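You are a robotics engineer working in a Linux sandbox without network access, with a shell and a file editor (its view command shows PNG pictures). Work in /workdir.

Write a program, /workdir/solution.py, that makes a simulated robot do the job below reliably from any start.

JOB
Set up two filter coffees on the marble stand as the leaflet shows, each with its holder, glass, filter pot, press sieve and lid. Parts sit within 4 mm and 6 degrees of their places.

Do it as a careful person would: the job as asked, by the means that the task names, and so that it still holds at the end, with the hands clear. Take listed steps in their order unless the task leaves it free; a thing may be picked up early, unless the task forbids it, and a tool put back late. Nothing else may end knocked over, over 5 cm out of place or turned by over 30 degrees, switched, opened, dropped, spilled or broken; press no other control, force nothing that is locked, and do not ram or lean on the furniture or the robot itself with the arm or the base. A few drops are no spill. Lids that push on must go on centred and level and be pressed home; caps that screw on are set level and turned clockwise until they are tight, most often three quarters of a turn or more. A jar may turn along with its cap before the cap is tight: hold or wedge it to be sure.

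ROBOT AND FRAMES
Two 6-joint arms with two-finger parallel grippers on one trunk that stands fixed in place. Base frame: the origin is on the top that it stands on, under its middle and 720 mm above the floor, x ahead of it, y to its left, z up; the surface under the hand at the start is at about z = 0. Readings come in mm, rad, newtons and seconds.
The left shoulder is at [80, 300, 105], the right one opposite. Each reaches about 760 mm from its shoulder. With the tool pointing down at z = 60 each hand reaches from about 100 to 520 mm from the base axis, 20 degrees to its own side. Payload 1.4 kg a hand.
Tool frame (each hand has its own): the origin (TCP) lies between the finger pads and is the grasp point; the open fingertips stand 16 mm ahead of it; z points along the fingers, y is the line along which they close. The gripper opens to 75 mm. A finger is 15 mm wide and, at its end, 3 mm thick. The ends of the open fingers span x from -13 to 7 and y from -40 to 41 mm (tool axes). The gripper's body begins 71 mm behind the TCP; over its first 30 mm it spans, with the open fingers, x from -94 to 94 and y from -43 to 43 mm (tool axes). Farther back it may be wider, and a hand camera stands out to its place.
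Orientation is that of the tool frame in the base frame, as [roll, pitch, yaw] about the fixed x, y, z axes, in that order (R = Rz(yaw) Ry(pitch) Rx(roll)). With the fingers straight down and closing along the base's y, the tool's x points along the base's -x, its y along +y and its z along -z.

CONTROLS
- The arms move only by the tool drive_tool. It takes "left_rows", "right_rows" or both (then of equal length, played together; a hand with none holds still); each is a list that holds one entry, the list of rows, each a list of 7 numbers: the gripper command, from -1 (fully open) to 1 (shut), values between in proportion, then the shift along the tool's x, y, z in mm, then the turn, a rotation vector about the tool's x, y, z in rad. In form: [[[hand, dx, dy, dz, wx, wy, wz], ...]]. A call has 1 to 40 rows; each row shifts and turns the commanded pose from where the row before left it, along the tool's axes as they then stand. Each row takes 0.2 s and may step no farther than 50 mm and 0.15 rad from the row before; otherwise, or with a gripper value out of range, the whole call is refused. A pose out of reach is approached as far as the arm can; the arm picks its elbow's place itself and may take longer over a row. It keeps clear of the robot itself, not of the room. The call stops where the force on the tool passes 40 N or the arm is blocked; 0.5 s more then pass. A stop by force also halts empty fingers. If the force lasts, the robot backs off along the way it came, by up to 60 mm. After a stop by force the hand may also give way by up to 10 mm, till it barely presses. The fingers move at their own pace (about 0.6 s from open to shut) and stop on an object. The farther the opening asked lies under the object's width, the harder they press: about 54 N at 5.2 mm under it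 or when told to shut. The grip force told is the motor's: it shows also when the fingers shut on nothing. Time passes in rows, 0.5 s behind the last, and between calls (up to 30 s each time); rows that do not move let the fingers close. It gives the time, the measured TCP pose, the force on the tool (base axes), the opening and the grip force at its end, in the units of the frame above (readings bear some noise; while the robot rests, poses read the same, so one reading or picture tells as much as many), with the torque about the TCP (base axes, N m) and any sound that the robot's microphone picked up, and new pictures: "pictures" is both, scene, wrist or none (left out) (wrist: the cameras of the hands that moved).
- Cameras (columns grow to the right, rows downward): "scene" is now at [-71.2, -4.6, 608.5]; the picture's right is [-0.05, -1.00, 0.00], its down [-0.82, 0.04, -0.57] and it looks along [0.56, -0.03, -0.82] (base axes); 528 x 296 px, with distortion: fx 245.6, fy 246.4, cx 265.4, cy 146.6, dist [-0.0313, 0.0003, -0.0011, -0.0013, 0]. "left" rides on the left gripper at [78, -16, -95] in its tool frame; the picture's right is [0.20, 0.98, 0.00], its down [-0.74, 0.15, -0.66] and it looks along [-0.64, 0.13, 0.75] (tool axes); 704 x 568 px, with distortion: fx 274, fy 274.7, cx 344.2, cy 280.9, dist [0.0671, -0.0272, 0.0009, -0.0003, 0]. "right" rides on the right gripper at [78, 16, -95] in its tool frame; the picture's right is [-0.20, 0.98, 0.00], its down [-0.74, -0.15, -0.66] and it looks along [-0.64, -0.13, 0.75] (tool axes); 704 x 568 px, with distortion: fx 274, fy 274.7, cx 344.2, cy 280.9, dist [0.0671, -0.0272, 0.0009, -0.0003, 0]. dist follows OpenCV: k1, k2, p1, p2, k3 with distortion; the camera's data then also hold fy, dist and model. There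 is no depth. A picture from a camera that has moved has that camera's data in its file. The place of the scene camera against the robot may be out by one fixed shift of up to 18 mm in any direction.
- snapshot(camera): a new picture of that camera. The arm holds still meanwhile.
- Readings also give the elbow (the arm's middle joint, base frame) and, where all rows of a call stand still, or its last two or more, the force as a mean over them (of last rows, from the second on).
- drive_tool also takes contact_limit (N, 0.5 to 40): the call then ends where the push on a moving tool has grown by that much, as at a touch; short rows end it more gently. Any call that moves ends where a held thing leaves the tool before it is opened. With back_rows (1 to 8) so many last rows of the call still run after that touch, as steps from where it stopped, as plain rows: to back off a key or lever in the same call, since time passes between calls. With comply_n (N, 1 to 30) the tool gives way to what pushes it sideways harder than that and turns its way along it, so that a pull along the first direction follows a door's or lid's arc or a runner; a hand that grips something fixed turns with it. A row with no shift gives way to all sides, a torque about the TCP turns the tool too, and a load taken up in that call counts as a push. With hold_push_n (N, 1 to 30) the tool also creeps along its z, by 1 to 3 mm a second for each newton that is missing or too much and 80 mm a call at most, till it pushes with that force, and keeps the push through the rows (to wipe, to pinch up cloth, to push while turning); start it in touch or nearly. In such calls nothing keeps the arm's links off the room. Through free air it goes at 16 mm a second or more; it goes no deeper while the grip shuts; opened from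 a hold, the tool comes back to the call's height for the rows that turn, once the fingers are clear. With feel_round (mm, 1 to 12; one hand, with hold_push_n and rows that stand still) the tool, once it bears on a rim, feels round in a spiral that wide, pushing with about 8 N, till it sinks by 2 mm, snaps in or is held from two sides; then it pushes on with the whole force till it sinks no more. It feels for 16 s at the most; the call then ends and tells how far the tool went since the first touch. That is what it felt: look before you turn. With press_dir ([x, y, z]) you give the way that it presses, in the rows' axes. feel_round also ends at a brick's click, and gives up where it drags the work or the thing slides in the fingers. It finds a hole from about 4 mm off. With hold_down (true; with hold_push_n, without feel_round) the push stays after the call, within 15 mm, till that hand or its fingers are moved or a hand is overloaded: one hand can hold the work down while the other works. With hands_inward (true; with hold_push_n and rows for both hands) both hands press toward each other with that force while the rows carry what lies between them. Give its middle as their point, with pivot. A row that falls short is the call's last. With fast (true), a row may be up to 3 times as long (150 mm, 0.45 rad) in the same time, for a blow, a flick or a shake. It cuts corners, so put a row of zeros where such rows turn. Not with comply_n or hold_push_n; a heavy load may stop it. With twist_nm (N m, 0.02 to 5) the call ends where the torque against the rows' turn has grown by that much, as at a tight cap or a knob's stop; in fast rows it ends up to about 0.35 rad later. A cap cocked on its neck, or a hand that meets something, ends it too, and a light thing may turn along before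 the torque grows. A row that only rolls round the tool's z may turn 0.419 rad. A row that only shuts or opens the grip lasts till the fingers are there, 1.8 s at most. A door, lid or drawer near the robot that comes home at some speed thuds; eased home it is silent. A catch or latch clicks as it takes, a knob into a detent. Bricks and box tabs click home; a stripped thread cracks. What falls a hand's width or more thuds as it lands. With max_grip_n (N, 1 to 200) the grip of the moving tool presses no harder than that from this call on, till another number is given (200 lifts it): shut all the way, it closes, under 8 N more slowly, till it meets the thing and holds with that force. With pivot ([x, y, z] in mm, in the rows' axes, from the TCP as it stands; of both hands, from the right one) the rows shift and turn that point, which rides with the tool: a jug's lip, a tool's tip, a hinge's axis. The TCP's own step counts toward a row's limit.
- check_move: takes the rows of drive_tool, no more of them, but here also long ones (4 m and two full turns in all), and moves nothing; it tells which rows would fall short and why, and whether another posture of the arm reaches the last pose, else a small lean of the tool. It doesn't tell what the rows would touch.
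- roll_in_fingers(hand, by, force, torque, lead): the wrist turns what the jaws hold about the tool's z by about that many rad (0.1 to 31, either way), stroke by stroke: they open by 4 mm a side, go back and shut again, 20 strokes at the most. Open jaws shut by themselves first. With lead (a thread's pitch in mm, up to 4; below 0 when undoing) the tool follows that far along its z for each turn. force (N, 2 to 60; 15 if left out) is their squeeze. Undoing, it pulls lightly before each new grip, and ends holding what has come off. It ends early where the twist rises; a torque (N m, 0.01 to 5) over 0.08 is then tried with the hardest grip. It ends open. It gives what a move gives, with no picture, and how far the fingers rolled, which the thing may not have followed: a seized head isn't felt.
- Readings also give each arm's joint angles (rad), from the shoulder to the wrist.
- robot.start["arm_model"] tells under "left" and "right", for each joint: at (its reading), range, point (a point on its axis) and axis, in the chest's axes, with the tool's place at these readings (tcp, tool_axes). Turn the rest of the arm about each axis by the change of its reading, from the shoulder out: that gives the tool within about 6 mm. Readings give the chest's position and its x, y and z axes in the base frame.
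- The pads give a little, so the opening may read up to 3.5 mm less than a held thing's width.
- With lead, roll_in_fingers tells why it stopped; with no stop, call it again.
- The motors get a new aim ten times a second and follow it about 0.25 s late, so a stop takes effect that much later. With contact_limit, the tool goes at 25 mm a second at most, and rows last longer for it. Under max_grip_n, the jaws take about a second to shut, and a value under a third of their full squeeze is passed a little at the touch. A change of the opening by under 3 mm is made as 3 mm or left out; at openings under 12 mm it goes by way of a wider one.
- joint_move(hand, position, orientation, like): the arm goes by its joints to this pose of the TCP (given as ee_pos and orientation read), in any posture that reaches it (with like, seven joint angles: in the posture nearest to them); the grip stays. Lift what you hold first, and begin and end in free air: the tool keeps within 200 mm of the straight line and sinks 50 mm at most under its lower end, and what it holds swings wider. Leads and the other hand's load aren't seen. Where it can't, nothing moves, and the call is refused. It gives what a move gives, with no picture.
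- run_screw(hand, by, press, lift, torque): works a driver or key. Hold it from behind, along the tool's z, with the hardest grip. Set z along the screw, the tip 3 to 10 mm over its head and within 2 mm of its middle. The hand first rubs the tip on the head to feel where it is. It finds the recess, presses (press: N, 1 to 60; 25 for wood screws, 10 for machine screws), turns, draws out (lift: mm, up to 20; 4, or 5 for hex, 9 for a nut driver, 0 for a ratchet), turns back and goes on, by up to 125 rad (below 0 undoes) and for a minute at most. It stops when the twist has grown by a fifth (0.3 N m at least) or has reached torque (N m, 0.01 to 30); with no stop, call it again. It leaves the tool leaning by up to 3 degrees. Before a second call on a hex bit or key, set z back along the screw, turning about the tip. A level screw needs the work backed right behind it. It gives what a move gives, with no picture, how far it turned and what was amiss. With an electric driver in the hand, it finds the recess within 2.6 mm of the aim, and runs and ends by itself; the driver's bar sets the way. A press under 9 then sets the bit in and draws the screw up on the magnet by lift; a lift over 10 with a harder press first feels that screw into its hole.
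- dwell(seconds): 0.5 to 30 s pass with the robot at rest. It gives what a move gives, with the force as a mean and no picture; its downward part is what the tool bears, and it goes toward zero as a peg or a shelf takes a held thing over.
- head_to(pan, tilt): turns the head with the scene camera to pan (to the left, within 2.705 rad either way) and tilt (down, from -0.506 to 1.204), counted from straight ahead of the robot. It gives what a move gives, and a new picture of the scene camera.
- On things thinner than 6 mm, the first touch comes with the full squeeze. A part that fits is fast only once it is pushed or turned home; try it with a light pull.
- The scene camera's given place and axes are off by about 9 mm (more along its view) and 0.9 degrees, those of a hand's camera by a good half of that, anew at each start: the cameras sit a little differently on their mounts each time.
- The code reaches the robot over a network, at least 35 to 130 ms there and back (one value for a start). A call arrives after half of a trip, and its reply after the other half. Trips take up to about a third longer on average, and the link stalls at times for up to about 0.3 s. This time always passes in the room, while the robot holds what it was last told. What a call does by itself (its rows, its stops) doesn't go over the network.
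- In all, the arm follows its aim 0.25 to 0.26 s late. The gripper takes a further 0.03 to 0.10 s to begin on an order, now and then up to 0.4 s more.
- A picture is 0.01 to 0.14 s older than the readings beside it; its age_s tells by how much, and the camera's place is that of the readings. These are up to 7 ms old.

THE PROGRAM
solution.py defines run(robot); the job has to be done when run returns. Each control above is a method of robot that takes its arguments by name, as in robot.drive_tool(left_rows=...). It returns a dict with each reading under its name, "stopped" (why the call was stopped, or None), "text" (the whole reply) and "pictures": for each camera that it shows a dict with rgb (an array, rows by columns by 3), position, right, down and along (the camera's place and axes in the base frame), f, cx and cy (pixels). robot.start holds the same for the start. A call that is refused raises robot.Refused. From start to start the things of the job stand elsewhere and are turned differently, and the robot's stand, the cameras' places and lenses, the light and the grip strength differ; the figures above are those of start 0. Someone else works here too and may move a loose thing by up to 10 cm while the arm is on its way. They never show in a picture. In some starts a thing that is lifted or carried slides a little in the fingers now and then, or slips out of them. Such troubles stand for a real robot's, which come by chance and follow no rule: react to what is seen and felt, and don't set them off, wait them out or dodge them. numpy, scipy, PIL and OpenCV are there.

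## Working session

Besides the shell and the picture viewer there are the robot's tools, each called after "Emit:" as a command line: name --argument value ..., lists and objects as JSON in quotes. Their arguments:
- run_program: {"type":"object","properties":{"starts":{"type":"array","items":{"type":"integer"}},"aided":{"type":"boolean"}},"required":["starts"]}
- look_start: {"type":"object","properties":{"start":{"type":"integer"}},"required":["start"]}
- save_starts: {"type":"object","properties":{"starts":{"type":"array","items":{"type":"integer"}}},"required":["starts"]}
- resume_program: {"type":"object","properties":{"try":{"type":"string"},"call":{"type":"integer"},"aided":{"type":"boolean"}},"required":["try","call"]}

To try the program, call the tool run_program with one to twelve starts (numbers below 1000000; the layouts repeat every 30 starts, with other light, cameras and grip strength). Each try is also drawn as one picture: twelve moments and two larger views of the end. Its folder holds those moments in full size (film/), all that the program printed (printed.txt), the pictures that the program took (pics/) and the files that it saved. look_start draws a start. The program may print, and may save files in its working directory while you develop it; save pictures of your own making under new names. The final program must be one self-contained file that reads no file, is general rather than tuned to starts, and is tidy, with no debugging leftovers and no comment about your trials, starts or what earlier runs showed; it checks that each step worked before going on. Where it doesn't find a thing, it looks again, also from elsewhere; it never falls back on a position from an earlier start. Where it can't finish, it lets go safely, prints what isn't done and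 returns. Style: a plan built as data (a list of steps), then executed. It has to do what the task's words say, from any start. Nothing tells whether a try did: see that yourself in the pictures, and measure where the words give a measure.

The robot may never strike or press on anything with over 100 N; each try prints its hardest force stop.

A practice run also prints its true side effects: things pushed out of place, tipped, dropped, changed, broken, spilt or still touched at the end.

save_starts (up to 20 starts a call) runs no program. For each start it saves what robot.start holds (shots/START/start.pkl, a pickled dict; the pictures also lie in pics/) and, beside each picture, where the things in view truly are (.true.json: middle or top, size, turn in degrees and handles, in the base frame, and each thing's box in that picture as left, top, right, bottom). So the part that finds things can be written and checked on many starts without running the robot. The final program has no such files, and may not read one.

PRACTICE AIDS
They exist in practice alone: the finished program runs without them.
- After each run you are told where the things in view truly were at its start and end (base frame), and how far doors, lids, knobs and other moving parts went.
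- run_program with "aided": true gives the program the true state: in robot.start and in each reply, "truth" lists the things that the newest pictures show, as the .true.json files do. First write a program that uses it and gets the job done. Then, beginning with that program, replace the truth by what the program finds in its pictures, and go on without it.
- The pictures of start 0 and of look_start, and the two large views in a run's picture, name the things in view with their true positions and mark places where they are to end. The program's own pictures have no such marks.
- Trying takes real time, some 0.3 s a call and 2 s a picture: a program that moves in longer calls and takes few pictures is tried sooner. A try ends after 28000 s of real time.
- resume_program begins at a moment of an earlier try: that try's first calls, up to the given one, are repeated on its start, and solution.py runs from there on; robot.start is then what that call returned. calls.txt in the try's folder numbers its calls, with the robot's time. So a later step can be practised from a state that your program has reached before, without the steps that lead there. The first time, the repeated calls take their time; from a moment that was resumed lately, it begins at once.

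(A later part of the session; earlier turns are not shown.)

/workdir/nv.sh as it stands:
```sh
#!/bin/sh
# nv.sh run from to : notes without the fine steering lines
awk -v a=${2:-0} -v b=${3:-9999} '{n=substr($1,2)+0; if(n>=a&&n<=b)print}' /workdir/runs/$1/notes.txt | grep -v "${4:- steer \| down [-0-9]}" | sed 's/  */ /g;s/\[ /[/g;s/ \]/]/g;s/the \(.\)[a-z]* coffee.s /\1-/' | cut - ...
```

```bash
cd /workdir; cat src/h_find.py; for s in 0 2; do echo == $s; ls -la runs/013_start$s; cat runs/013_start$s/printed.txt | tail -5; cat runs/013_start$s/notes.txt; done
```

```text
# ---------------------------------------------------------------- finding things

AREA = ((80, 640), (-660, 660))
LEAFLET_LEAN = 63 * DEG
VIEW_PLAY = 0.2 * DEG


def area_grid(pitch, area=AREA):
    return np.stack(np.meshgrid(*(np.arange(*ends, pitch) for ends in area), indexing="ij"), -1).astype(float)


def ground_gradients(views, height, tone, pitch):
    """The gradient (x, y, 2) of a mix of the tones over a level plane, averaged over the views."""
    grid = area_grid(pitch)
    points = np.concatenate([grid, np.full(grid.shape[:2] + (1,), height)], -1)
    total, weights = 0.0, 0.1
    for view in views:
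        distance = np.linalg.norm(points - view.pose[:3, 3], axis=-1)
        seen = distance < 600
        seen[seen] = view.shows(points[seen])
        weight = ndimage.binary_erosion(seen, iterations=3) * np.minimum(1, (330 / distance) ** 3)
        mix = sample(cv2.GaussianBlur(view.tones @ np.float32(tone), (0, 0), 1.0), view.project(points))
        gradient = np.stack(np.gradient(cv2.GaussianBlur(mix, (0, 0), 0.8)), -1)
        gradient /= np.sqrt(1 + dot(gradient, gradient)[..., None] / 0.15 ** 2)
        total, weights = total + weight[..., None] * gradient, weights + weight
    return (total / weights[..., None]).astype(np.float32)


def find_outlines(views, slab, yaws, count=1, taken=(), corners=None, pitch=4.0):
    """Poses of a slab's level outline, clear of things already taken, inside which its tone rises most."""
    gradients, grid = ground_gradients(views, slab.height, slab.tone, pitch), area_grid(pitch)
    corners = corners or slab.corners(0)[[0, 1, 2, 3, 0]]
    room = thing_gap(taken, np.concatenate([grid, np.broadcast_to((5, 0), grid.shape)], -1)[..., None, :])
    gradients[room < 8] = 0
    sides = [spaced(a, b, pitch / 2) for a, b in zip(corners, corners[1:])]
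    points, inward = np.vstack([s[0] for s in sides]), np.cross(UP, np.vstack([s[1] for s in sides]))
    distances = np.linalg.norm(points, axis=1)
    half, fits, poses = int(distances.max() / pitch) + 2, [], []
    for yaw in yaws:
        kernel = np.zeros((2 * half + 1, 2 * half + 1, 2), np.float32)
        cells = np.round(points @ spin(2, yaw).T / pitch).astype(int) + half
        np.add.at(kernel, (cells[:, 0], cells[:, 1]), (inward @ spin(2, yaw).T)[:, :2])
        fits.append(sum(cv2.filter2D(gradients[..., axis], -1, kernel[..., axis], borderType=cv2.BORDER_CONSTANT)
                        for axis in (0, 1)))
    fits = np.array(fits) * (room > 0.7 * distances.min())
    for _ in range(count):
        k, i, j = np.unravel_index(fits.argmax(), fits.shape)
        poses.append(frame(spin(2, yaws[k]), [*grid[i, j], 0]))
        fits[:, np.linalg.norm(grid - grid[i, j], axis=-1) < 1.9 * distances.min()] = 0
    return poses


def find_slabs(views):
    """The leaflet, the stand and the two boards: all paler or darker than the table, and less warm."""
    half = LEAFLET.size[1] / 2
    foot, = find_outlines(views, LEAFLET, np.arange(-30, 31) * DEG, corners=[(0, half, 0), (0, -half, 0)])
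    slabs = [Thing(LEAFLET, foot @ frame(spin(1, -LEAFLET_LEAN)) @ frame(origin=(LEAFLET.size[0] / 2, 0, 0)))]
    for shape, count in ((STAND, 1), (BOARD, 2)):
        poses = find_outlines(views, shape, np.arange(0, 180, 2) * DEG, count, slabs)
        slabs += [Thing(shape, pose) for pose in sorted(poses, key=lambda pose: -pose[1, 3])]
    return slabs


@lru_cache(None)
def templates(shape, count=48):
    """Points and directions of a part's edges as seen from its x side, for each 10 degrees off its axis."""
    out = []
    for angle in (np.arange(18) + 0.5) * 10 * DEG:
        eye = 280 * spin(1, angle)[:, 2] + shape.height / 2 * UP
        points, along, weight = replace(shape, wire=()).edges(eye, 1.5)
        weight = weight * ~hides_own(shape, eye, points)
        chosen = np.searchsorted(np.cumsum(weight), (np.arange(count) + 0.5) / count * weight.sum())
        out.append(np.vstack([points[chosen] - shape.height / 2 * UP, along[chosen]]).T.astype(np.float32))
    return out


def rough_scores(shape, middles, axes, views):
    """How well a part with each of these middles and axes agrees with the views."""
    total, weights = np.zeros(len(middles)), np.full(len(middles), 0.6)
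    for view in views:
        towards = view.pose[:3, 3] - middles
        distance = np.linalg.norm(towards, axis=1)
        near = np.flatnonzero(distance < 520)
        near = near[view.shows(middles[near], 20)]
        bins = (np.arccos(np.clip(dot(unit(towards[near]), axes[near]), -0.999, 1)) / (10 * DEG)).astype(int)
        height, width = view.rgb.shape[:2]
        for k in np.unique(bins):
            for own in np.array_split(near[bins == k], 1 + np.sum(bins == k) // 3000):
                side = unit(np.cross(axes[own], towards[own]))
                turned = view.pose[:3, :3].T @ np.stack([np.cross(side, axes[own]), side, axes[own]], -1)
                local = (turned.astype(np.float32).reshape(-1, 3) @ templates(shape)[k]).reshape(len(own), 3, 2, -1)
                points = local[:, :, 0] - (towards[own] @ view.pose[:3, :3]).astype(np.float32)[..., None]
                flat = points[:, :2] / points[:, 2:]
                way = local[:, :2, 1] - flat * local[:, 2:, 1]
                direction = (np.arctan2(way[:, 1], way[:, 0]) * (8 / np.pi) + 8.5).astype(np.int32) & 7
                r2 = flat[:, 0] ** 2 + flat[:, 1] ** 2
                gain = 1 + r2 * (float(view.dist[0]) + r2 * float(view.dist[1]))
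                column, row = ((flat[:, i] * gain * float(view.focal[i]) + float(view.centre[i] + 0.5))
                               .clip(0, size - 1).astype(np.int32) for i, size in enumerate((width, height)))
                weight = np.minimum(1, (300 / distance[own]) ** 3)
                total[own] += weight * view.edge_maps.take((direction * height + row) * width + column).mean(1) / 127
                weights[own] += weight
    return total / weights


@lru_cache(None)
def rests(shape):
    """(tilt of the axis, height of the middle) for each way that a part can lie on a plane, upright first."""
    section = np.array([(side * r, z - shape.height / 2) for r, z in shape.solid for side in (-1, 1)])
    hull, out = ConvexHull(section), []
    for (a, b), (nr, nz, offset) in zip(section[hull.simplices], hull.equations):
        if nr > -1e-6 and (a @ (nz, -nr)) * (b @ (nz, -nr)) < 0:
            out.append((np.arctan2(abs(nr), -nz), -offset))
    return sorted(out)


def settled(thing, grounds, within=1):
    """A part laid exactly as it would rest on one of some level grounds, if it nearly does; and its leeway."""
    axis = thing.pose[:3, 2]
    off, tilt, height = min((max(abs(thing.tilt - tilt) / (4.5 * DEG), abs(thing.middle[2] - ground - height) / 3.5),
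                             tilt, ground + height) for tilt, height in rests(thing.shape) for ground in grounds)
    if off > within:
        return thing, LEANING
    wanted = np.cos(tilt) * UP + np.sin(tilt) * unit(axis * (1, 1, 0))
    origin = np.array([*thing.middle[:2], height]) - wanted * thing.shape.height / 2
    return Thing(thing.shape, frame(swing(axis, wanted) @ thing.pose[:3, :3], origin), thing.score), RESTING


def resting_places(shape, spots, slabs, tilt, height):
    """Middles and axes of a part that rests over these spots, on or against the slabs, in this way."""
    spots = np.column_stack([spots, np.zeros(len(spots))])
    ground, edge, outward = np.zeros(len(spots)), np.full(len(spots), 999.0), np.zeros(spots.shape)
    for slab in slabs:
        local = carry(inverse(slab.pose), spots)[:, :2]
        beyond = np.abs(local) - np.array(slab.shape.size[:2]) / 2
        away = np.where(beyond.max(1, keepdims=True) > 0, beyond.clip(0), beyond == beyond.max(1, keepdims=True))
        nearer = beyond.max(1) < edge
        edge[nearer], outward[nearer] = beyond.max(1)[nearer], (unit(away * np.sign(local)) @ slab.pose[:3, :2].T)[nearer]
        ground[beyond.max(1) < 3] = slab.shape.height
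    level = spots + (ground + height)[:, None] * UP
    if 0.1 < tilt < 3:
        axes = spin(2, np.arange(0, 360, 15) * DEG) @ spin(1, tilt)[:, 2]
        return np.repeat(level, len(axes), 0), np.tile(axes, (len(level), 1))
    middles, axes = [level], [np.tile(UP, (len(level), 1))]
    rim = (edge > -12) & (edge < shape.radius + 8)
    for lean in np.array([5, 11, 17, 23]) * DEG:
        middles.append(spots[rim] + (0.9 * shape.radius * np.sin(lean) + height * np.cos(lean)) * UP)
        axes.append(np.cos(lean) * UP + np.sin(lean) * outward[rim])
    return np.vstack(middles), np.vstack(axes) * np.cos(tilt)


def near_views(views, point, count=7):
    """The nearest views that show a point."""
    showing = [view for view in views if view.shows(point[None], 10)[0]]
    return sorted(showing, key=lambda view: np.linalg.norm(view.pose[:3, 3] - point))[:count]


def bare(thing):
    """A part without its handle and slots."""
    return Thing(replace(thing.shape, wire=()), thing.pose) if thing.shape.wire else thing


def with_handle(shape, pose, views, others, span):
    """The pose of a part turned about its axis, by so many degrees at most, till handle and slots fit the views."""
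    def evidence(turned):
        seen = [(view, visible_edges(view, shape, turned, others, 3.5)) for view in views]
        terms = [edge_terms(view, turned, edges, 1)[2:] for view, edges in seen if len(edges[0])]
        return sum(found - 0.5 * total for found, total in terms)

    for angles in (np.arange(-10, 10, 2), np.arange(-span, span + 1, 20)):
        pose = max(pose @ frame(spin(2, angles * DEG)), key=evidence)
    return pose


def search(shape, views, area, slabs, taken, ways, count):
    """The likeliest places of a part in an area, beside things already taken, each fitted to the views."""
    places = []
    for tilt, height in ways:
        spots = area_grid(6 if 0.1 < tilt < 3 else 4, area).reshape(-1, 2)
        balls = np.column_stack([spots, np.broadcast_to((20, 0), spots.shape)])[:, None]
        places.append(resting_places(shape, spots[thing_gap(taken, balls) > 14], slabs, tilt, height))
    middles, axes = map(np.vstack, zip(*places))
    scores, found = rough_scores(shape, middles, axes, views), []
    for _ in range(count * (len(scores) > 0)):
        best = scores.argmax()
        pose = frame(swing(UP, axes[best] + (1e-9, 0, 0)), middles[best] - axes[best] * shape.height / 2)
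        fitted = refine(bare(Thing(shape, pose)), near_views(views, middles[best]), (2.5, 1.5, 1), UNKNOWN, taken)
        found.append(Thing(shape, fitted.pose, fitted.score))
        scores[np.linalg.norm(middles - middles[best], axis=1) < 22] = -1
    return found


def overlap(a, b):
    return np.linalg.norm((a.middle - b.middle)[:2]) < 0.8 * (a.shape.radius + b.shape.radius)


def find_parts(views, wanted, area, slabs, taken, any_way=False, margin=0):
    """Parts of the wanted shapes, as many as are listed of each, that the views show in an area.

    The glasses come after the plainer parts, which might pass for them; what they hide comes last."""
    found = []

    def lacking(shape):
        return wanted.count(shape) > [thing.shape for thing in found].count(shape)

    for shapes, count in (((HOLDER, POT, SIEVE, LID), 6), ((GLASS,), 8), (PARTS, 20)):
        likely = [thing for shape in filter(lacking, shapes) for thing in
                  search(shape, views, area, slabs, [*taken, *found],
                         rests(shape)[:None if any_way else 1 + shape.clear], count)]
        for thing in sorted(likely, key=lambda thing: -thing.score):
            plain = thing.score > thing.shape.plain + margin
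            if plain and lacking(thing.shape) and not any(overlap(thing, other) for other in found):
                found.append(thing)
    for thing in found:
        if thing.shape.wire:
            near, others = near_views(views, thing.middle), [*taken, *(t for t in found if t is not thing)]
            thing.pose = with_handle(thing.shape, thing.pose, near, others, 180)
            thing.pose = refine(thing, near, (1.3, 1), LEANING, others).pose
    return found


def track(thing, views, give, others, span=0):
    """A part fitted anew, within a few times its leeway from its last pose; a handle may be a span further round."""
    draws = np.random.default_rng(0).normal(size=(20000, 6)) * np.linspace(0.7, 2.5, 20000)[:, None]
    steps = draws @ give.T
    poses = frame(turn(steps[:, 3:]) @ thing.pose[:3, :3], thing.pose[:3, 3] + steps[:, :3])
    middles = carry(poses, thing.shape.height / 2 * UP[None])[:, 0]
    scores = rough_scores(thing.shape, middles, poses[:, :3, 2], views) - 0.001 * dot(draws, draws)
    starts = [thing.pose]
    for _ in range(2):
        best = scores.argmax()
        starts.append(frame(swing(thing.pose[:3, 2], poses[best, :3, 2]) @ thing.pose[:3, :3], poses[best, :3, 3]))
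        scores[np.linalg.norm(middles - middles[best], axis=1) < 3] = -1
    fits = [refine(bare(thing), views, (3, 2, 1.3, 1), give, others, start) for start in starts]
    if thing.shape.wire:
        if span:
            thing = Thing(thing.shape, with_handle(thing.shape, max(fits, key=lambda fit: fit.score).pose, views, others, span))
            return refine(thing, views, (1.5, 1), give, others)
        fits = [refine(thing, views, (1.5, 1), give, others, with_handle(thing.shape, fit.pose, views, others, 0))
                for fit in fits]
    return max(fits, key=lambda fit: fit.score - 0.002 * np.sum(np.linalg.solve(give, strain(fit.pose, thing.pose)) ** 2))


def register(view, point, things, others, reach=10):
    """Turns a view by the few pixels that lay the edges of some things near a point on the picture's."""
    seen = [(thing.pose, visible_edges(view, thing.shape, thing.pose, [t for t in others if t is not thing]))
            for thing in things]
    world = np.vstack([carry(pose, edges[0]) for pose, edges in seen] + [point])
    along = np.vstack([edges[1] @ pose[:3, :3].T for pose, edges in seen] + [UP])
    weight = np.concatenate([edges[2] for _, edges in seen] + [[0]]) / (1 + dot(world - point, world - point) / 90 ** 2)
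    pixels, normals = edge_normals(view, world, along)
    gain = np.stack([(view.project(world + 0.1 * axis) - pixels) * 10 for axis in np.eye(3)], -1)
    slopes = view.arm.camera_slopes(view.arm.true_joints(view.motors))[:, :6]
    flow = -gain @ (slopes[:3] + np.cross(slopes[3:].T, (world - view.pose[:3, 3])[:, None]).swapaxes(1, 2))
    shifts = area_grid(1, [(-reach, reach + 1)] * 2).reshape(-1, 2)
    plays = shifts @ np.linalg.pinv(flow[-1]).T
    moved = (pixels[..., None] + flow @ plays.T + 0.5).clip(0, np.array(view.rgb.shape[1::-1])[:, None] - 1).astype(int)
    direction = (np.arctan2(-normals[:, 0], normals[:, 1]) * (8 / np.pi) + 8.5).astype(int) & 7
    fit = weight @ view.edge_maps[direction[:, None], moved[:, 1], moved[:, 0]] / (127 * weight.sum() + 1e3)
    view.play = view.play + plays[np.argmax(fit - 0.0004 * dot(shifts, shifts))]
    view.update()


def measure(part, give, bases, views, others):
    """A part fitted anew against the stand and the parts under it, which are fitted anew with it."""
    if bases:
        for view in views:
            register(view, part.middle, bases, [part, *others])
        align(views, (2, 1.5), bases, [STACKED] * len(bases), play=VIEW_PLAY, others=[part])
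    part = track(part, views, give, others)
    align(views, (2, 1.5, 1.2, 1, 1, 1), [part, *bases], [give] + [STACKED] * len(bases), play=VIEW_PLAY,
          others=[thing for thing in others if thing not in bases])
    return part
== 0
total 16544
drwxr-xr-x  4 agent agent     4096 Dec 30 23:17 .
drwxr-xr-x 33 agent agent     4096 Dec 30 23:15 ..
-rw-r--r--  1 agent agent      261 Jan  1  1970 calls.txt
-rw-r--r--  1 agent agent        0 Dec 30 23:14 cases.pkl
drwxr-xr-x  2 agent agent     4096 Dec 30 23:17 film
-rw-r--r--  1 agent agent  1358190 Jan  1  1970 film.png
-rw-r--r--  1 agent agent 15450761 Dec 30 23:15 log.pkl
-rw-r--r--  1 agent agent       39 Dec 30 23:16 notes.txt
drwxr-xr-x  2 agent agent     4096 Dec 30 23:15 pics
-rw-r--r--  1 agent agent        0 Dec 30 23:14 printed.txt
-rw-r--r--  1 agent agent   101969 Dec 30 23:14 solution.py
[13] slabs 0.90 0.60 0.68 matches 1647
== 2
total 15780
drwxr-xr-x  4 agent agent     4096 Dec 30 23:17 .
drwxr-xr-x 33 agent agent     4096 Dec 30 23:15 ..
-rw-r--r--  1 agent agent      261 Jan  1  1970 calls.txt
-rw-r--r--  1 agent agent        0 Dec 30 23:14 cases.pkl
drwxr-xr-x  2 agent agent     4096 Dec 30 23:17 film
-rw-r--r--  1 agent agent  1366874 Jan  1  1970 film.png
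-rw-r--r--  1 agent agent 14659747 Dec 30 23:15 log.pkl
-rw-r--r--  1 agent agent       39 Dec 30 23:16 notes.txt
drwxr-xr-x  2 agent agent     4096 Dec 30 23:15 pics
-rw-r--r--  1 agent agent        0 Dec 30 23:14 printed.txt
-rw-r--r--  1 agent agent   101969 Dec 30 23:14 solution.py
[13] slabs 0.85 0.68 0.62 matches 1374
```

```bash
cd /workdir; cat dev/cs.py; cat dev/t13.py; cat dev/lib.py | head -60; cat /sys/fs/cgroup/memory.events 2>/dev/null; cat /sys/fs/cgroup/memory.max /sys/fs/cgroup/memory.peak 2>/dev/null; free -m; df -h /workdir | tail -1
```

```text
exec(open('/workdir/dev/vw.py').read())
def stream(p):
    f=open(p,'rb');out=[]
    try:
        while True: out.append(pickle.load(f))
    except EOFError: return out
class Run:
    def __init__(s,name):
        s.name=name;s.L=stream(f'/workdir/runs/{name}/log.pkl');s.C=stream(f'/workdir/runs/{name}/cases.pkl')
        s.arms=Rig(Fake(s.L[0])).arms;s.state=[]
        for d in s.L:
            if 'left_ee_pos' in d:
                for a in s.arms: a.note(d)
            s.state.append([(a.motors,a.slack,a.opening) for a in s.arms])
    def views(s,c,play=True):
        for a,e in zip(s.arms,c['errors']): a.adjust(e)
        V=[]
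        for call,hand,p in c['views']:
            for a,st in zip(s.arms,s.state[call]): a.motors,a.slack,a.opening=st
            k=HANDS.index(hand);pic=dict(s.L[call]['pictures'][hand]);pic['rgb']=cv2.imdecode(pic['png'],1)
            v=View(pic,s.arms[k]);v.play=p*play;v.update();v.call=call;V.append(v)
        return V
    def things(s,c):
        return [Thing(sh,*p) for sh,p in zip((LEAFLET,STAND,BOARD,BOARD),c['slabs'])],{k:Thing(PLAN[k].shape,*p) for k,p in c['parts'].items()}
    def at(s,call): return [c for c in s.C if c['call']==call][-1]
    def truth(s,c,thing,near=None):
        T=[o for o in s.L[c['call']].get('truth') or [] if NAMES.get(o['name']) is thing.shape]
        return min(T,key=lambda o:np.linalg.norm(o['centre']-thing.middle)) if T else None
def centre(t): return carry(t.pose,np.array([[9.8*(t.shape is HOLDER),0,dict(holder=24,glass=40,pot=29,sieve=17,lid=16,stand=8.5,board=5,leaflet=0)[t.shape.name]]]))[0]
class Fake:
    Refused=RuntimeError
    def __init__(s,start): s.start=start
def job_at(R,call,grip=None):
    c=[c for c in R.C if c['call']<=call][-1];J=Job(Fake(R.L[0]));J.slabs,parts=R.things(c)
    J.parts={PLAN[k]:p for k,p in parts.items()};J.lost=set(PLAN)-set(J.parts);J.done={PLAN[k] for k in c['done']}
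    for k,(a,e) in enumerate(zip(J.arms,c['errors'])):
        a.adjust(e)
        if c['loads'][k] is not None: a.step=PLAN[c['step']];a.load=Thing(a.step.shape,c['loads'][k])
        if grip and R.state[grip][k][2]<70 and R.L[grip][a.hand+'_gripper_force']>5:
            a.motors,a.slack,a.opening=R.state[grip][k];a.step=PLAN[c['step']];a.load=gripped(a.step.shape,inverse(a.pose)@J.parts[a.step].pose)
        a.motors,a.slack,a.opening=R.state[call][k]
    return J
def why(space,q):
    tool,points,_=space.arm.chain(q);hand=placed_balls(tool,space.hand);whole=np.vstack([hand,link_balls(points,2,4,50)]);points[0,2]=20
    d={'table':(whole[:,2]-whole[:,3]).min(),'self':ball_gap(hand,link_balls(points,0,2,42)),**{t.shape.name+str(i):thing_gap([t],whole) for i,t in enumerate(space.things)}}
    if space.other is not None: d['other']=ball_gap(whole,space.other)
    return ' '.join(f'{k} {v:.0f}' for k,v in sorted(d.items(),key=lambda kv:kv[1])[:3])
exec(open('/workdir/dev/vw.py').read())
class Rb: n=0
for n in SETS[int(sys.argv[1])::2]:
    L,arms,V,slabs=surveyed(n);G=gauge(L,slabs);T=truths(L);t=time.time()
    F=find_parts(V,list(PARTS)*2,((100,620),(-640,640)),slabs[2:],slabs[:2]);out=[]
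    pickle.dump([(f.shape.name,f.pose,f.score) for f in F],open(f'runs/{n}/parts.pkl','wb'))
    for f in F:
        c=carry(G@f.pose,np.array([[10*(f.shape is HOLDER),0,f.shape.height/2+5*(f.shape is HOLDER)]]))[0];o=min([o for o in T if o['name'] in NAMES],key=lambda o:np.linalg.norm(o['centre']-c));d=np.linalg.norm(o['centre']-c)
        out.append(f"{f.shape.name[:3]} {f.score:.2f}"+(f" {d:.0f}/{f.tilt/DEG-o['tilt']:.0f}" if NAMES[o['name']] is f.shape and d<15 else f" WRONG({o['name'].split()[1][:3]} {d:.0f})")+(f"/y{wrap(np.arctan2(*(G@f.pose)[1::-1,0])-o['yaw']*DEG)/DEG:.0f}" if f.shape is HOLDER else ''))
    print(n,np.array([s.score for s in slabs[1:]]),len(F),f'{time.time()-t:.0f}s',' | '.join(out))
import glob,pickle,time,sys,json,os
import numpy as np
np.set_printoptions(precision=2,suppress=True,linewidth=200)
for _f in sorted(glob.glob('/workdir/src/[a-y]_*.py')): exec(compile(open(_f).read(),_f,'exec'))
def load(name):
    f=open((glob.glob(f'/workdir/runs/{name}/log.pkl') or sorted(glob.glob(f'/workdir/runs/{name}*/log.pkl')))[-1],'rb');L=[]
    try:
        while True: L.append(pickle.load(f))
    except EOFError: pass
    if isinstance(L[0],list): L=L[0]
    for d in L:
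        for p in d.get('pictures',{}).values():
            if 'png' in p: p['rgb']=cv2.imdecode(p.pop('png'),1)
    return L
def views_of(L,arms,start=True):
    arms[0].other,arms[1].other=arms[::-1]
    V=[]
    for i,d in enumerate(L):
        if 'left_ee_pos' not in d: continue
        for a in arms: a.note(d)
        if i==0 and not start: continue
        for c,p in d['pictures'].items():
            if c!='scene': k=HANDS.index(c);V.append(View(p,arms[k]));V[-1].i=i
    return V
SC=np.array([1,1,1,1/DEG,1/DEG,1/DEG])
def say(*a,level=1): print(*a)
def case(*a): pass
def dump(*a): pass
               total        used        free      shared  buff/cache   available
Mem:            3984         307        3711          13         178        3676
Swap:              0           0           0
/dev/vda        252G  3.9G   78G   5% /
```

```bash
cd /workdir; ./nv.sh 013_start9 | head -150
```

```text
[13] slabs 0.89 0.64 0.69 matches 1736
[13] found l-glass 0.66 [458.98 328.6 27.32] tilt 86
[13] found r-glass 0.66 [353.62 -533.46 51.04] tilt 0
[13] found r-sieve 0.70 [454.54 -523.62 26.36] tilt 2
[13] found l-holder 0.75 [202.71 162.12 26.69] tilt 19
[13] found r-pot 0.85 [431.01 -425.03 39.22] tilt 0
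[13] found l-sieve 0.70 [355.66 132.31 27.18] tilt 0
[13] found r-holder 0.72 [149.73 -394.03 18.54] tilt 0
[13] found r-lid 0.78 [253.76 -345.82 25.65] tilt 1
[13] found l-pot 0.74 [441.89 51.12 38.47] tilt 1
[13] found l-lid 0.85 [189.85 34.9 20.69] tilt 15
[15] l-holder try 1
[15] plan 0.54 right lean 50 tilt 19 direct
[16] sight holder 0.76 moved [-2.08 0.47 0.75] tilt 19.1
[17] sight holder 0.77 moved [-0.08 -0.72 0.43] tilt 19.0
[21] gripped 57.8 16.9 miss [-0.11 -0.93 -0.08]
[25] fit | holder 0.75 [0.1 -0.8 -1.1] | stand 0.82 [-1.6 -0.4 0.1]
[25] gauge 0.75 slid [0.82 -0.82 0.78 -0.11 -1.38 -0.6]
[28] fit | holder 0.76 [-0.4 -0.2 0.] | stand 0.82 [-0. -0.4 0.1]
[28] gauge 0.76 slid [0.22 -0.23 -0.31 0.4 -0.31 0.33]
[36] lowered to -1.6
[39] fit | holder 0.74 [-1.9 -0.3 1.3] | stand 0.83 [0.6 0.4 0.]
[39] placed 0.25 [0.32 -0.8 0.39 0.3 -0.29 1.39] below []
[39] r-holder try 1
[39] plan 0.35 right lean 0 tilt 0 direct
[41] sight holder 0.08 moved [-2.41 -0. -1.18] tilt 0.0
[41] !! r-holder is not where it was
[42] r-holder try 2
[46] found r-holder 0.70 [81.32 -449.9 18.26] tilt 1
[46] r-holder try 3
[46] plan 0.46 right lean 10 tilt 1 direct
[49] sight holder 0.67 moved [4.39 2.87 -0.86] tilt 0.0
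[50] sight holder 0.68 moved [-0.1 0.17 0.21] tilt 0.0
[53] !! a move was cut short: out of reach
[53] r-holder try 4
[53] plan 0.44 right lean 10 tilt 0 direct
[53] !! the right arm finds no free way
[53] r-holder try 5
[53] plan 0.33 right lean -10 tilt 0 stopover [240. -480. 10.] [0. 0. 1.]
[54] sight holder 0.65 moved [0.24 1.35 -0.23] tilt 0.1
[55] sight holder 0.63 moved [0.26 -0.01 0.] tilt 0.0
[59] gripped 58.1 16.7 miss [0.23 -1.3 1.75]
[64] gauge 0.54 slid [-1.05 0. -3.09 -0.11 0.59 2.81]
[64] gauge 0.54 slid [-1.17 -0.27 -2.93 0.19 0.53 3.18]
[72] lowered to 1.3
[75] sight holder 0.55 moved [-0.82 -0.25 0.67] tilt 0.1
[75] r-holder try 6
[75] plan 0.52 right lean 50 tilt 0 direct
[78] sight holder 0.68 moved [4.03 -0.72 -0.15] tilt 0.2
[79] sight holder 0.69 moved [1.06 -1.21 0.29] tilt 0.1
[85] gripped 58.3 17.0 miss [0.65 -1.7 1.28]
[90] fit | holder 0.62 [6.8 -1.8 0.2] | stand 0.78 [-0.7 0.1 0.]
[90] gauge 0.62 slid [-4.66 -1.74 4.92 1.83 -1.93 0.36]
[94] fit | holder 0.65 [-0.5 -0.3 -0.2] | stand 0.77 [-0.3 0.3 0.]
[94] gauge 0.65 slid [0.45 -0.27 -0.25 0.18 -0.24 0.26]
[102] lowered to -0.3
[105] fit | holder 0.66 [-1. 0.2 -0.8] | stand 0.77 [-0. 0.1 0.1]
[105] placed 0.17 [0.51 0.29 -0.17 0.18 0.38 -0.32] below []
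[105] l-glass try 1
[105] plan 0.37 left lean 60 tilt 86 direct
[107] sight glass 0.69 moved [-0.37 -1.69 -0.29] tilt 85.7
[108] sight glass 0.51 moved [0.53 0.2 0.06] tilt 85.7
[113] gripped 56.6 16.7 miss [-0.32 0.44 1.49]
[118] fit | glass 0.58 [1. 1.3 -1.6] | stand 0.83 [0.6 -0.5 -0.] | holder 0.75 [1.3 -0.7 0.1]
[118] gauge 0.58 slid [2.16 0.48 -0.52 -0.11 0.88 0.38]
[122] fit | glass 0.62 [0.3 -0.2 0.1] | stand 0.84 [0.5 -0.3 0.] | holder 0.77 [0.6 0. 0.]
[122] gauge 0.62 slid [-0.1 0.37 -0. -0.06 -0.18 0.11]
[136] lowered to -0.5
[139] fit | glass 0.65 [2.6 2.5 0.2] | stand 0.83 [0.6 -0. 0.] | holder 0.74 [0.2 -0. -0.]
[139] placed 0.16 [0.47 -0.89 0.17 -0.45 -0.43 -19.56] below [0.33]
[139] r-glass try 1
[139] plan 0.92 right lean 20 tilt 0 direct
[141] sight glass 0.71 moved [1.03 0.61 -1.] tilt 0.0
[142] sight glass 0.71 moved [0.33 1.1 0.09] tilt 0.1
[148] gripped 56.0 17.4 miss [0.43 -0.31 1.75]
[152] fit | glass 0.65 [0.1 -2.1 0.7] | stand 0.80 [-0.6 0.8 -0.] | holder 0.75 [-0.6 1. 0.1]
[152] gauge 0.65 slid [0.47 -1.95 -0.92 0.53 -0.23 -0.22]
[157] fit | glass 0.65 [-0.1 0.2 -0.6] | stand 0.80 [-0.4 0.2 0.] | holder 0.74 [-0.4 0.4 0.]
[157] gauge 0.65 slid [0.24 0.27 0.56 -0.02 0.24 0.01]
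[173] lowered to -0.5
[176] fit | glass 0.72 [0.5 -0.4 -0.1] | stand 0.83 [-0.1 0.5 0.] | holder 0.71 [0.2 -0.9 -0.]
[176] placed 0.27 [0.62 -0.65 -0.08 0.53 -0.42 -5.29] below [0.38]
[176] l-pot try 1
[176] plan 0.93 right lean 30 tilt 1 direct
[178] sight pot 0.87 moved [-2.9 0.4 0.04] tilt 0.0
[179] sight pot 0.86 moved [0.64 0.46 0.41] tilt 0.1
[185] gripped 57.6 16.4 miss [-1.35 1.14 1.15]
[189] fit | pot 0.81 [-1.3 0.1 0.3] | stand 0.84 [0.4 -0.4 0.] | holder 0.83 [0.4 -0.4 0.] | glass 0.68 [-0.2 -0.3 -0.]
[189] gauge 0.81 slid [1. 0.4 -0.86 -0.11 -0.28 0.07]
[192] fit | pot 0.79 [0.2 -0.6 -0.] | stand 0.83 [0. -0. 0.] | holder 0.82 [0.1 -0.1 0.] | glass 0.66 [0.1 -0.1 -0.]
[192] gauge 0.79 slid [-0.08 -0.6 0.05 0.09 0.05 -0.04]
[201] lowered to -0.3
[204] fit | pot 0.81 [-1.5 -0.6 -1.1] | stand 0.82 [-0.1 -0.1 0.] | holder 0.82 [0.1 0.4 0.] | glass 0.56 [0.8 0.2 -0.]
[204] placed 0.33 [1.5 0.38 -0.06 0.02 -0.51 155.09] below [0.21, 0.15]
[204] r-pot try 1
[204] plan 0.93 right lean 30 tilt 0 direct
[206] sight pot 0.87 moved [0.07 1.13 -0.47] tilt 0.0
[207] sight pot 0.87 moved [-0.07 0.58 -0.04] tilt 0.0
[212] gripped 57.6 17.2 miss [-0.82 -0.47 1.45]
[216] fit | pot 0.82 [0.4 -1. 0.2] | stand 0.87 [0.2 0.7 0.] | holder 0.73 [-0.1 0.6 0.] | glass 0.68 [-0.4 0.1 -0.]
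[216] gauge 0.82 slid [0.54 -0.77 -0.53 0.18 0.16 -0.11]
[220] fit | pot 0.83 [0.2 0.1 -0.2] | stand 0.86 [-0.2 0.3 0.] | holder 0.73 [-0.2 0.3 0.] | glass 0.66 [-0.1 0.3 -0.]
[220] gauge 0.83 slid [-0.04 -0.18 0.28 0.08 0.04 -0.05]
[229] lowered to -1.3
[232] fit | pot 0.84 [-0.6 -1. -0.4] | stand 0.86 [-0.1 -0.2 0.] | holder 0.72 [0.1 -0.2 -0.] | glass 0.46 [0.2 0.5 0.]
[232] placed 0.15 [-0.46 0.18 -0.16 0.11 -0.2 34.67] below [0.38, 0.21]
[232] l-sieve try 1
[232] plan 0.36 right lean 20 tilt 0 direct
[235] sight sieve 0.73 moved [-1.68 2.18 -0.34] tilt 0.0
[236] sight sieve 0.78 moved [0.09 -0.81 0.01] tilt 0.1
[240] !! the right hand has met something
[242] l-sieve try 2
[242] plan 0.28 right lean 20 tilt 0 direct
[244] sight sieve 0.76 moved [0.96 0.27 -0.] tilt 0.0
[245] sight sieve 0.78 moved [-0.66 -0.4 -0.01] tilt 0.1
[248] !! the right hand has met something
[250] l-sieve try 3
[250] plan 0.23 left lean 10 tilt 0 stopover [320. 60. 10.] [0. 0. 1.]
[254] sight sieve 0.75 moved [0.12 -1.75 -0.03] tilt 0.0
[255] sight sieve 0.75 moved [1.58 -0.14 0.03] tilt 0.0
[260] gripped 12.9 17.1 miss [0.55 1.1 1.56]
[264] gauge 0.61 slid [-0.38 0.15 -1.96 -0.03 -1.12 0.]
[271] lowered to 1.3
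[274] sight sieve 0.51 moved [0.66 -0.06 0.12] tilt 0.0
[274] l-sieve try 4
[274] plan 0.37 right lean 20 tilt 0 direct
[277] sight sieve 0.72 moved [-0.15 0.34 -0.09] tilt 0.0
[278] sight sieve 0.76 moved [-0.94 -0.49 -0.01] tilt 0.1
[284] gripped 12.9 15.7 miss [-0.93 0.36 0.26]
[288] fit | sieve 0.80 [-1.8 -0.4 1.2] | stand 0.88 [0.4 -0.1 0.] | holder 0.79 [0.1 -0.2 0.] | glass 0.46 [-0.5 -0.1 0.] | pot 0.86 [-0.1 -0.4 -0.]
[288] gauge 0.80 slid [1.29 0.6 -1.7 -0.19 -0.37 0.07]
[292] fit | sieve 0.80 [-0. -0.1 -0.1] | stand 0.85 [-0.1 -0.1 -0.] | holder 0.80 [-0.1 -0.2 0.] | glass 0.44 [-0.1 -0.1 0.] | pot 0.84 [-0.1 -0. -0.]
[292] gauge 0.80 slid [0.11 -0.06 0.04 0.04 -0.15 -0.01]
[309] lowered to -0.8
[312] fit | sieve 0.70 [-0.8 -1. -0.5] | stand 0.86 [-0.2 -0.1 0.] | holder 0.79 [-0.2 0.1 0.] | glass 0.46 [0.6 -0.3 0.] | pot 0.85 [0.6 0.1 -0.]
[312] placed 0.62 [2.58 1.14 -0.03 -0.68 -1.22 140.25] below [0.15, 0.16, 0.41]
[312] r-sieve try 1
[312] plan 0.43 right lean 20 tilt 2 direct
[314] sight sieve 0.76 moved [0.81 2.6 0.45] tilt 0.0
[315] sight sieve 0.73 moved [-0.32 0.62 0.01] tilt 0.0
[321] gripped 12.7 17.9 miss [-0.45 1.24 0.75]
[325] fit | sieve 0.68 [-0.9 -1.2 0.6] | stand 0.83 [0.1 -0.1 0.] | holder 0.77 [0.3 -0.1 0.] | glass 0.48 [0.2 0.6 -0.] | pot 0.84 [-0.1 0.2 -0.]
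[325] gauge 0.68 slid [0.97 -0.84 -0.98 0.03 0.75 0.02]
[328] fit | sieve 0.66 [0.1 0.1 -0.2] | stand 0.83 [-0. 0.1 0.] | holder 0.77 [0.1 0.1 0.] | glass 0.49 [0.1 -0. -0.] | pot 0.82 [-0.1 0.1 -0.]
[328] gauge 0.66 slid [-0.03 0.05 0.22 -0.01 -0.19 0.]
[342] lowered to -0.8
[345] fit | sieve 0.64 [0.7 0.2 -0.] | stand 0.83 [-0.1 -0.2 0.] | holder 0.78 [-0. -0. 0.] | glass 0.46 [0.1 0. -0.] | pot 0.83 [0.9 0.3 -0.]
[345] placed 0.38 [1.26 1.58 0.27 0.47 -1.97 20.] below [0.42, 0.15, 0.21]
[345] l-lid try 1
[345] plan 0.82 left lean 40 tilt 15 direct
```

```bash
cd /workdir; cat dev/ov.py; cat dev/vw.py; SZ=260 NC=6 OMP_NUM_THREADS=1 python dev/ov.py 013_start9 46 50 75 79 94 105
```

```text
exec(open('/workdir/dev/cs.py').read())
ims=[];runs={}
size=int(os.environ.get('SZ',330));span=int(os.environ.get('SP',120))
for w in sys.argv[1:]:
    if not w.isdigit(): R=Run(w);continue
    c=R.at(int(w));V=R.views(c);slabs,parts=R.things(c);th=parts[c['step']]
    st=[slabs[1]]+[parts[k] for k in range(c['step']%2,c['step'],2)]
    for v in V:
        im=overlay(v,th,[*slabs,*parts.values()],size,span,st,mid=th.middle-10*UP);cv2.putText(im,f"{w}{v.arm.hand[0]} {np.linalg.norm(v.pose[:3,3]-th.middle):.0f}",(3,14),0,0.5,(255,255,0),1);ims.append(im)
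sheet(ims,int(os.environ.get('NC',4)))
exec(open('/workdir/dev/lib.py').read())
from PIL import Image
def virtual(v,target,size=600,span=260,up=UP):
    c=v.pose[:3,3];z=unit(target-c);x=unit(np.cross(z,up));y=np.cross(z,x)
    g=(np.arange(size)-size/2)*span/size
    P=target+g[None,:,None]*x+g[:,None,None]*y
    uv=v.project(P).astype(np.float32)
    im=cv2.remap(v.rgb,uv[...,0],uv[...,1],cv2.INTER_CUBIC)
    def pr(X):
        d=X-c;s=np.linalg.norm(target-c)/(d@z);return np.stack([d@x*s,d@y*s],-1)*size/span+size/2
    return im,pr
def sheet(ims,cols,name='v/a.png'):
    ims=list(ims)+[np.zeros_like(ims[0])]*(-len(ims)%cols)
    Image.fromarray(np.vstack([np.hstack(ims[i:i+cols]) for i in range(0,len(ims),cols)])).save('/workdir/'+name)
NAMES={'glass holder':HOLDER,'coffee glass':GLASS,'filter pot':POT,'press sieve':SIEVE,'filter lid':LID,'marble stand':STAND}
def truths(L):
    out={}
    for d in L:
        for o in d.get('truth') or []: out.setdefault((o['name'],tuple(np.round(np.array(o['centre'])/6))),o)
    return list(out.values())
def overlay(v,th,others=(),size=400,span=110,extra=(),up=UP,mid=None):
    im,pr=virtual(v,th.middle if mid is None else mid,size,span,up)
    for t in (th,*extra):
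        P=visible_edges(v,t.shape,t.pose,[o for o in others if o is not t],3)[0]
        for u in pr(carry(t.pose,P)): cv2.circle(im,tuple(np.round(u*4).astype(int)),3,(255,0,60) if t is th else (0,255,0),-1,cv2.LINE_AA,2)
    return im
def surveyed(name,n=24,verbose=False):
    L=load(name);arms=[Arm(h,L[0]) for h in HANDS];V=views_of(L,arms,False)[:n]
    f=f'/workdir/runs/{name}/cal.pkl'
    if not os.path.exists(f):
        for a in arms: a.adjust(ARM_USUAL)
        for v in V: v.update()
        t=t1=time.time();P=calibrate(V,arms);t2=time.time()
        slabs=find_slabs(V);t3=time.time()
        align(V,np.geomspace(4,0.9,10),slabs[1:],[LYING_FLAT]*3,P,arms)
        pickle.dump(([a.errors for a in arms],[v.play for v in V],[(s.pose,s.score) for s in slabs]),open(f,'wb'))
    e,pl,sl=pickle.load(open(f,'rb'))
    for a,x in zip(arms,e): a.adjust(x)
    for v,p in zip(V,pl): v.play=p;v.update()
    return L,arms,V,[Thing(s,*p) for s,p in zip((LEAFLET,STAND,BOARD,BOARD),sl)]
def gauge(L,slabs):
    T=truths(L);X=np.array([s.pose[:2,3] for s in slabs[1:]])
    C=np.array([o['centre'][:2] for o in T if 'board' in o['name'] or 'stand' in o['name']]);Y=np.array([C[np.linalg.norm(C-x,axis=1).argmin()] for x in X])
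    a,b=(X-X.mean(0))@[1,1j],(Y-Y.mean(0))@[1,1j];ang=np.angle(np.sum(b*a.conj()));R=spin(2,ang)
    return frame(R,np.r_[Y.mean(0),0]-R@np.r_[X.mean(0),0])
SETS=['008_start0']+[f'009_start{i}' for i in (1,4,5,6,9,13,15,19)]
```

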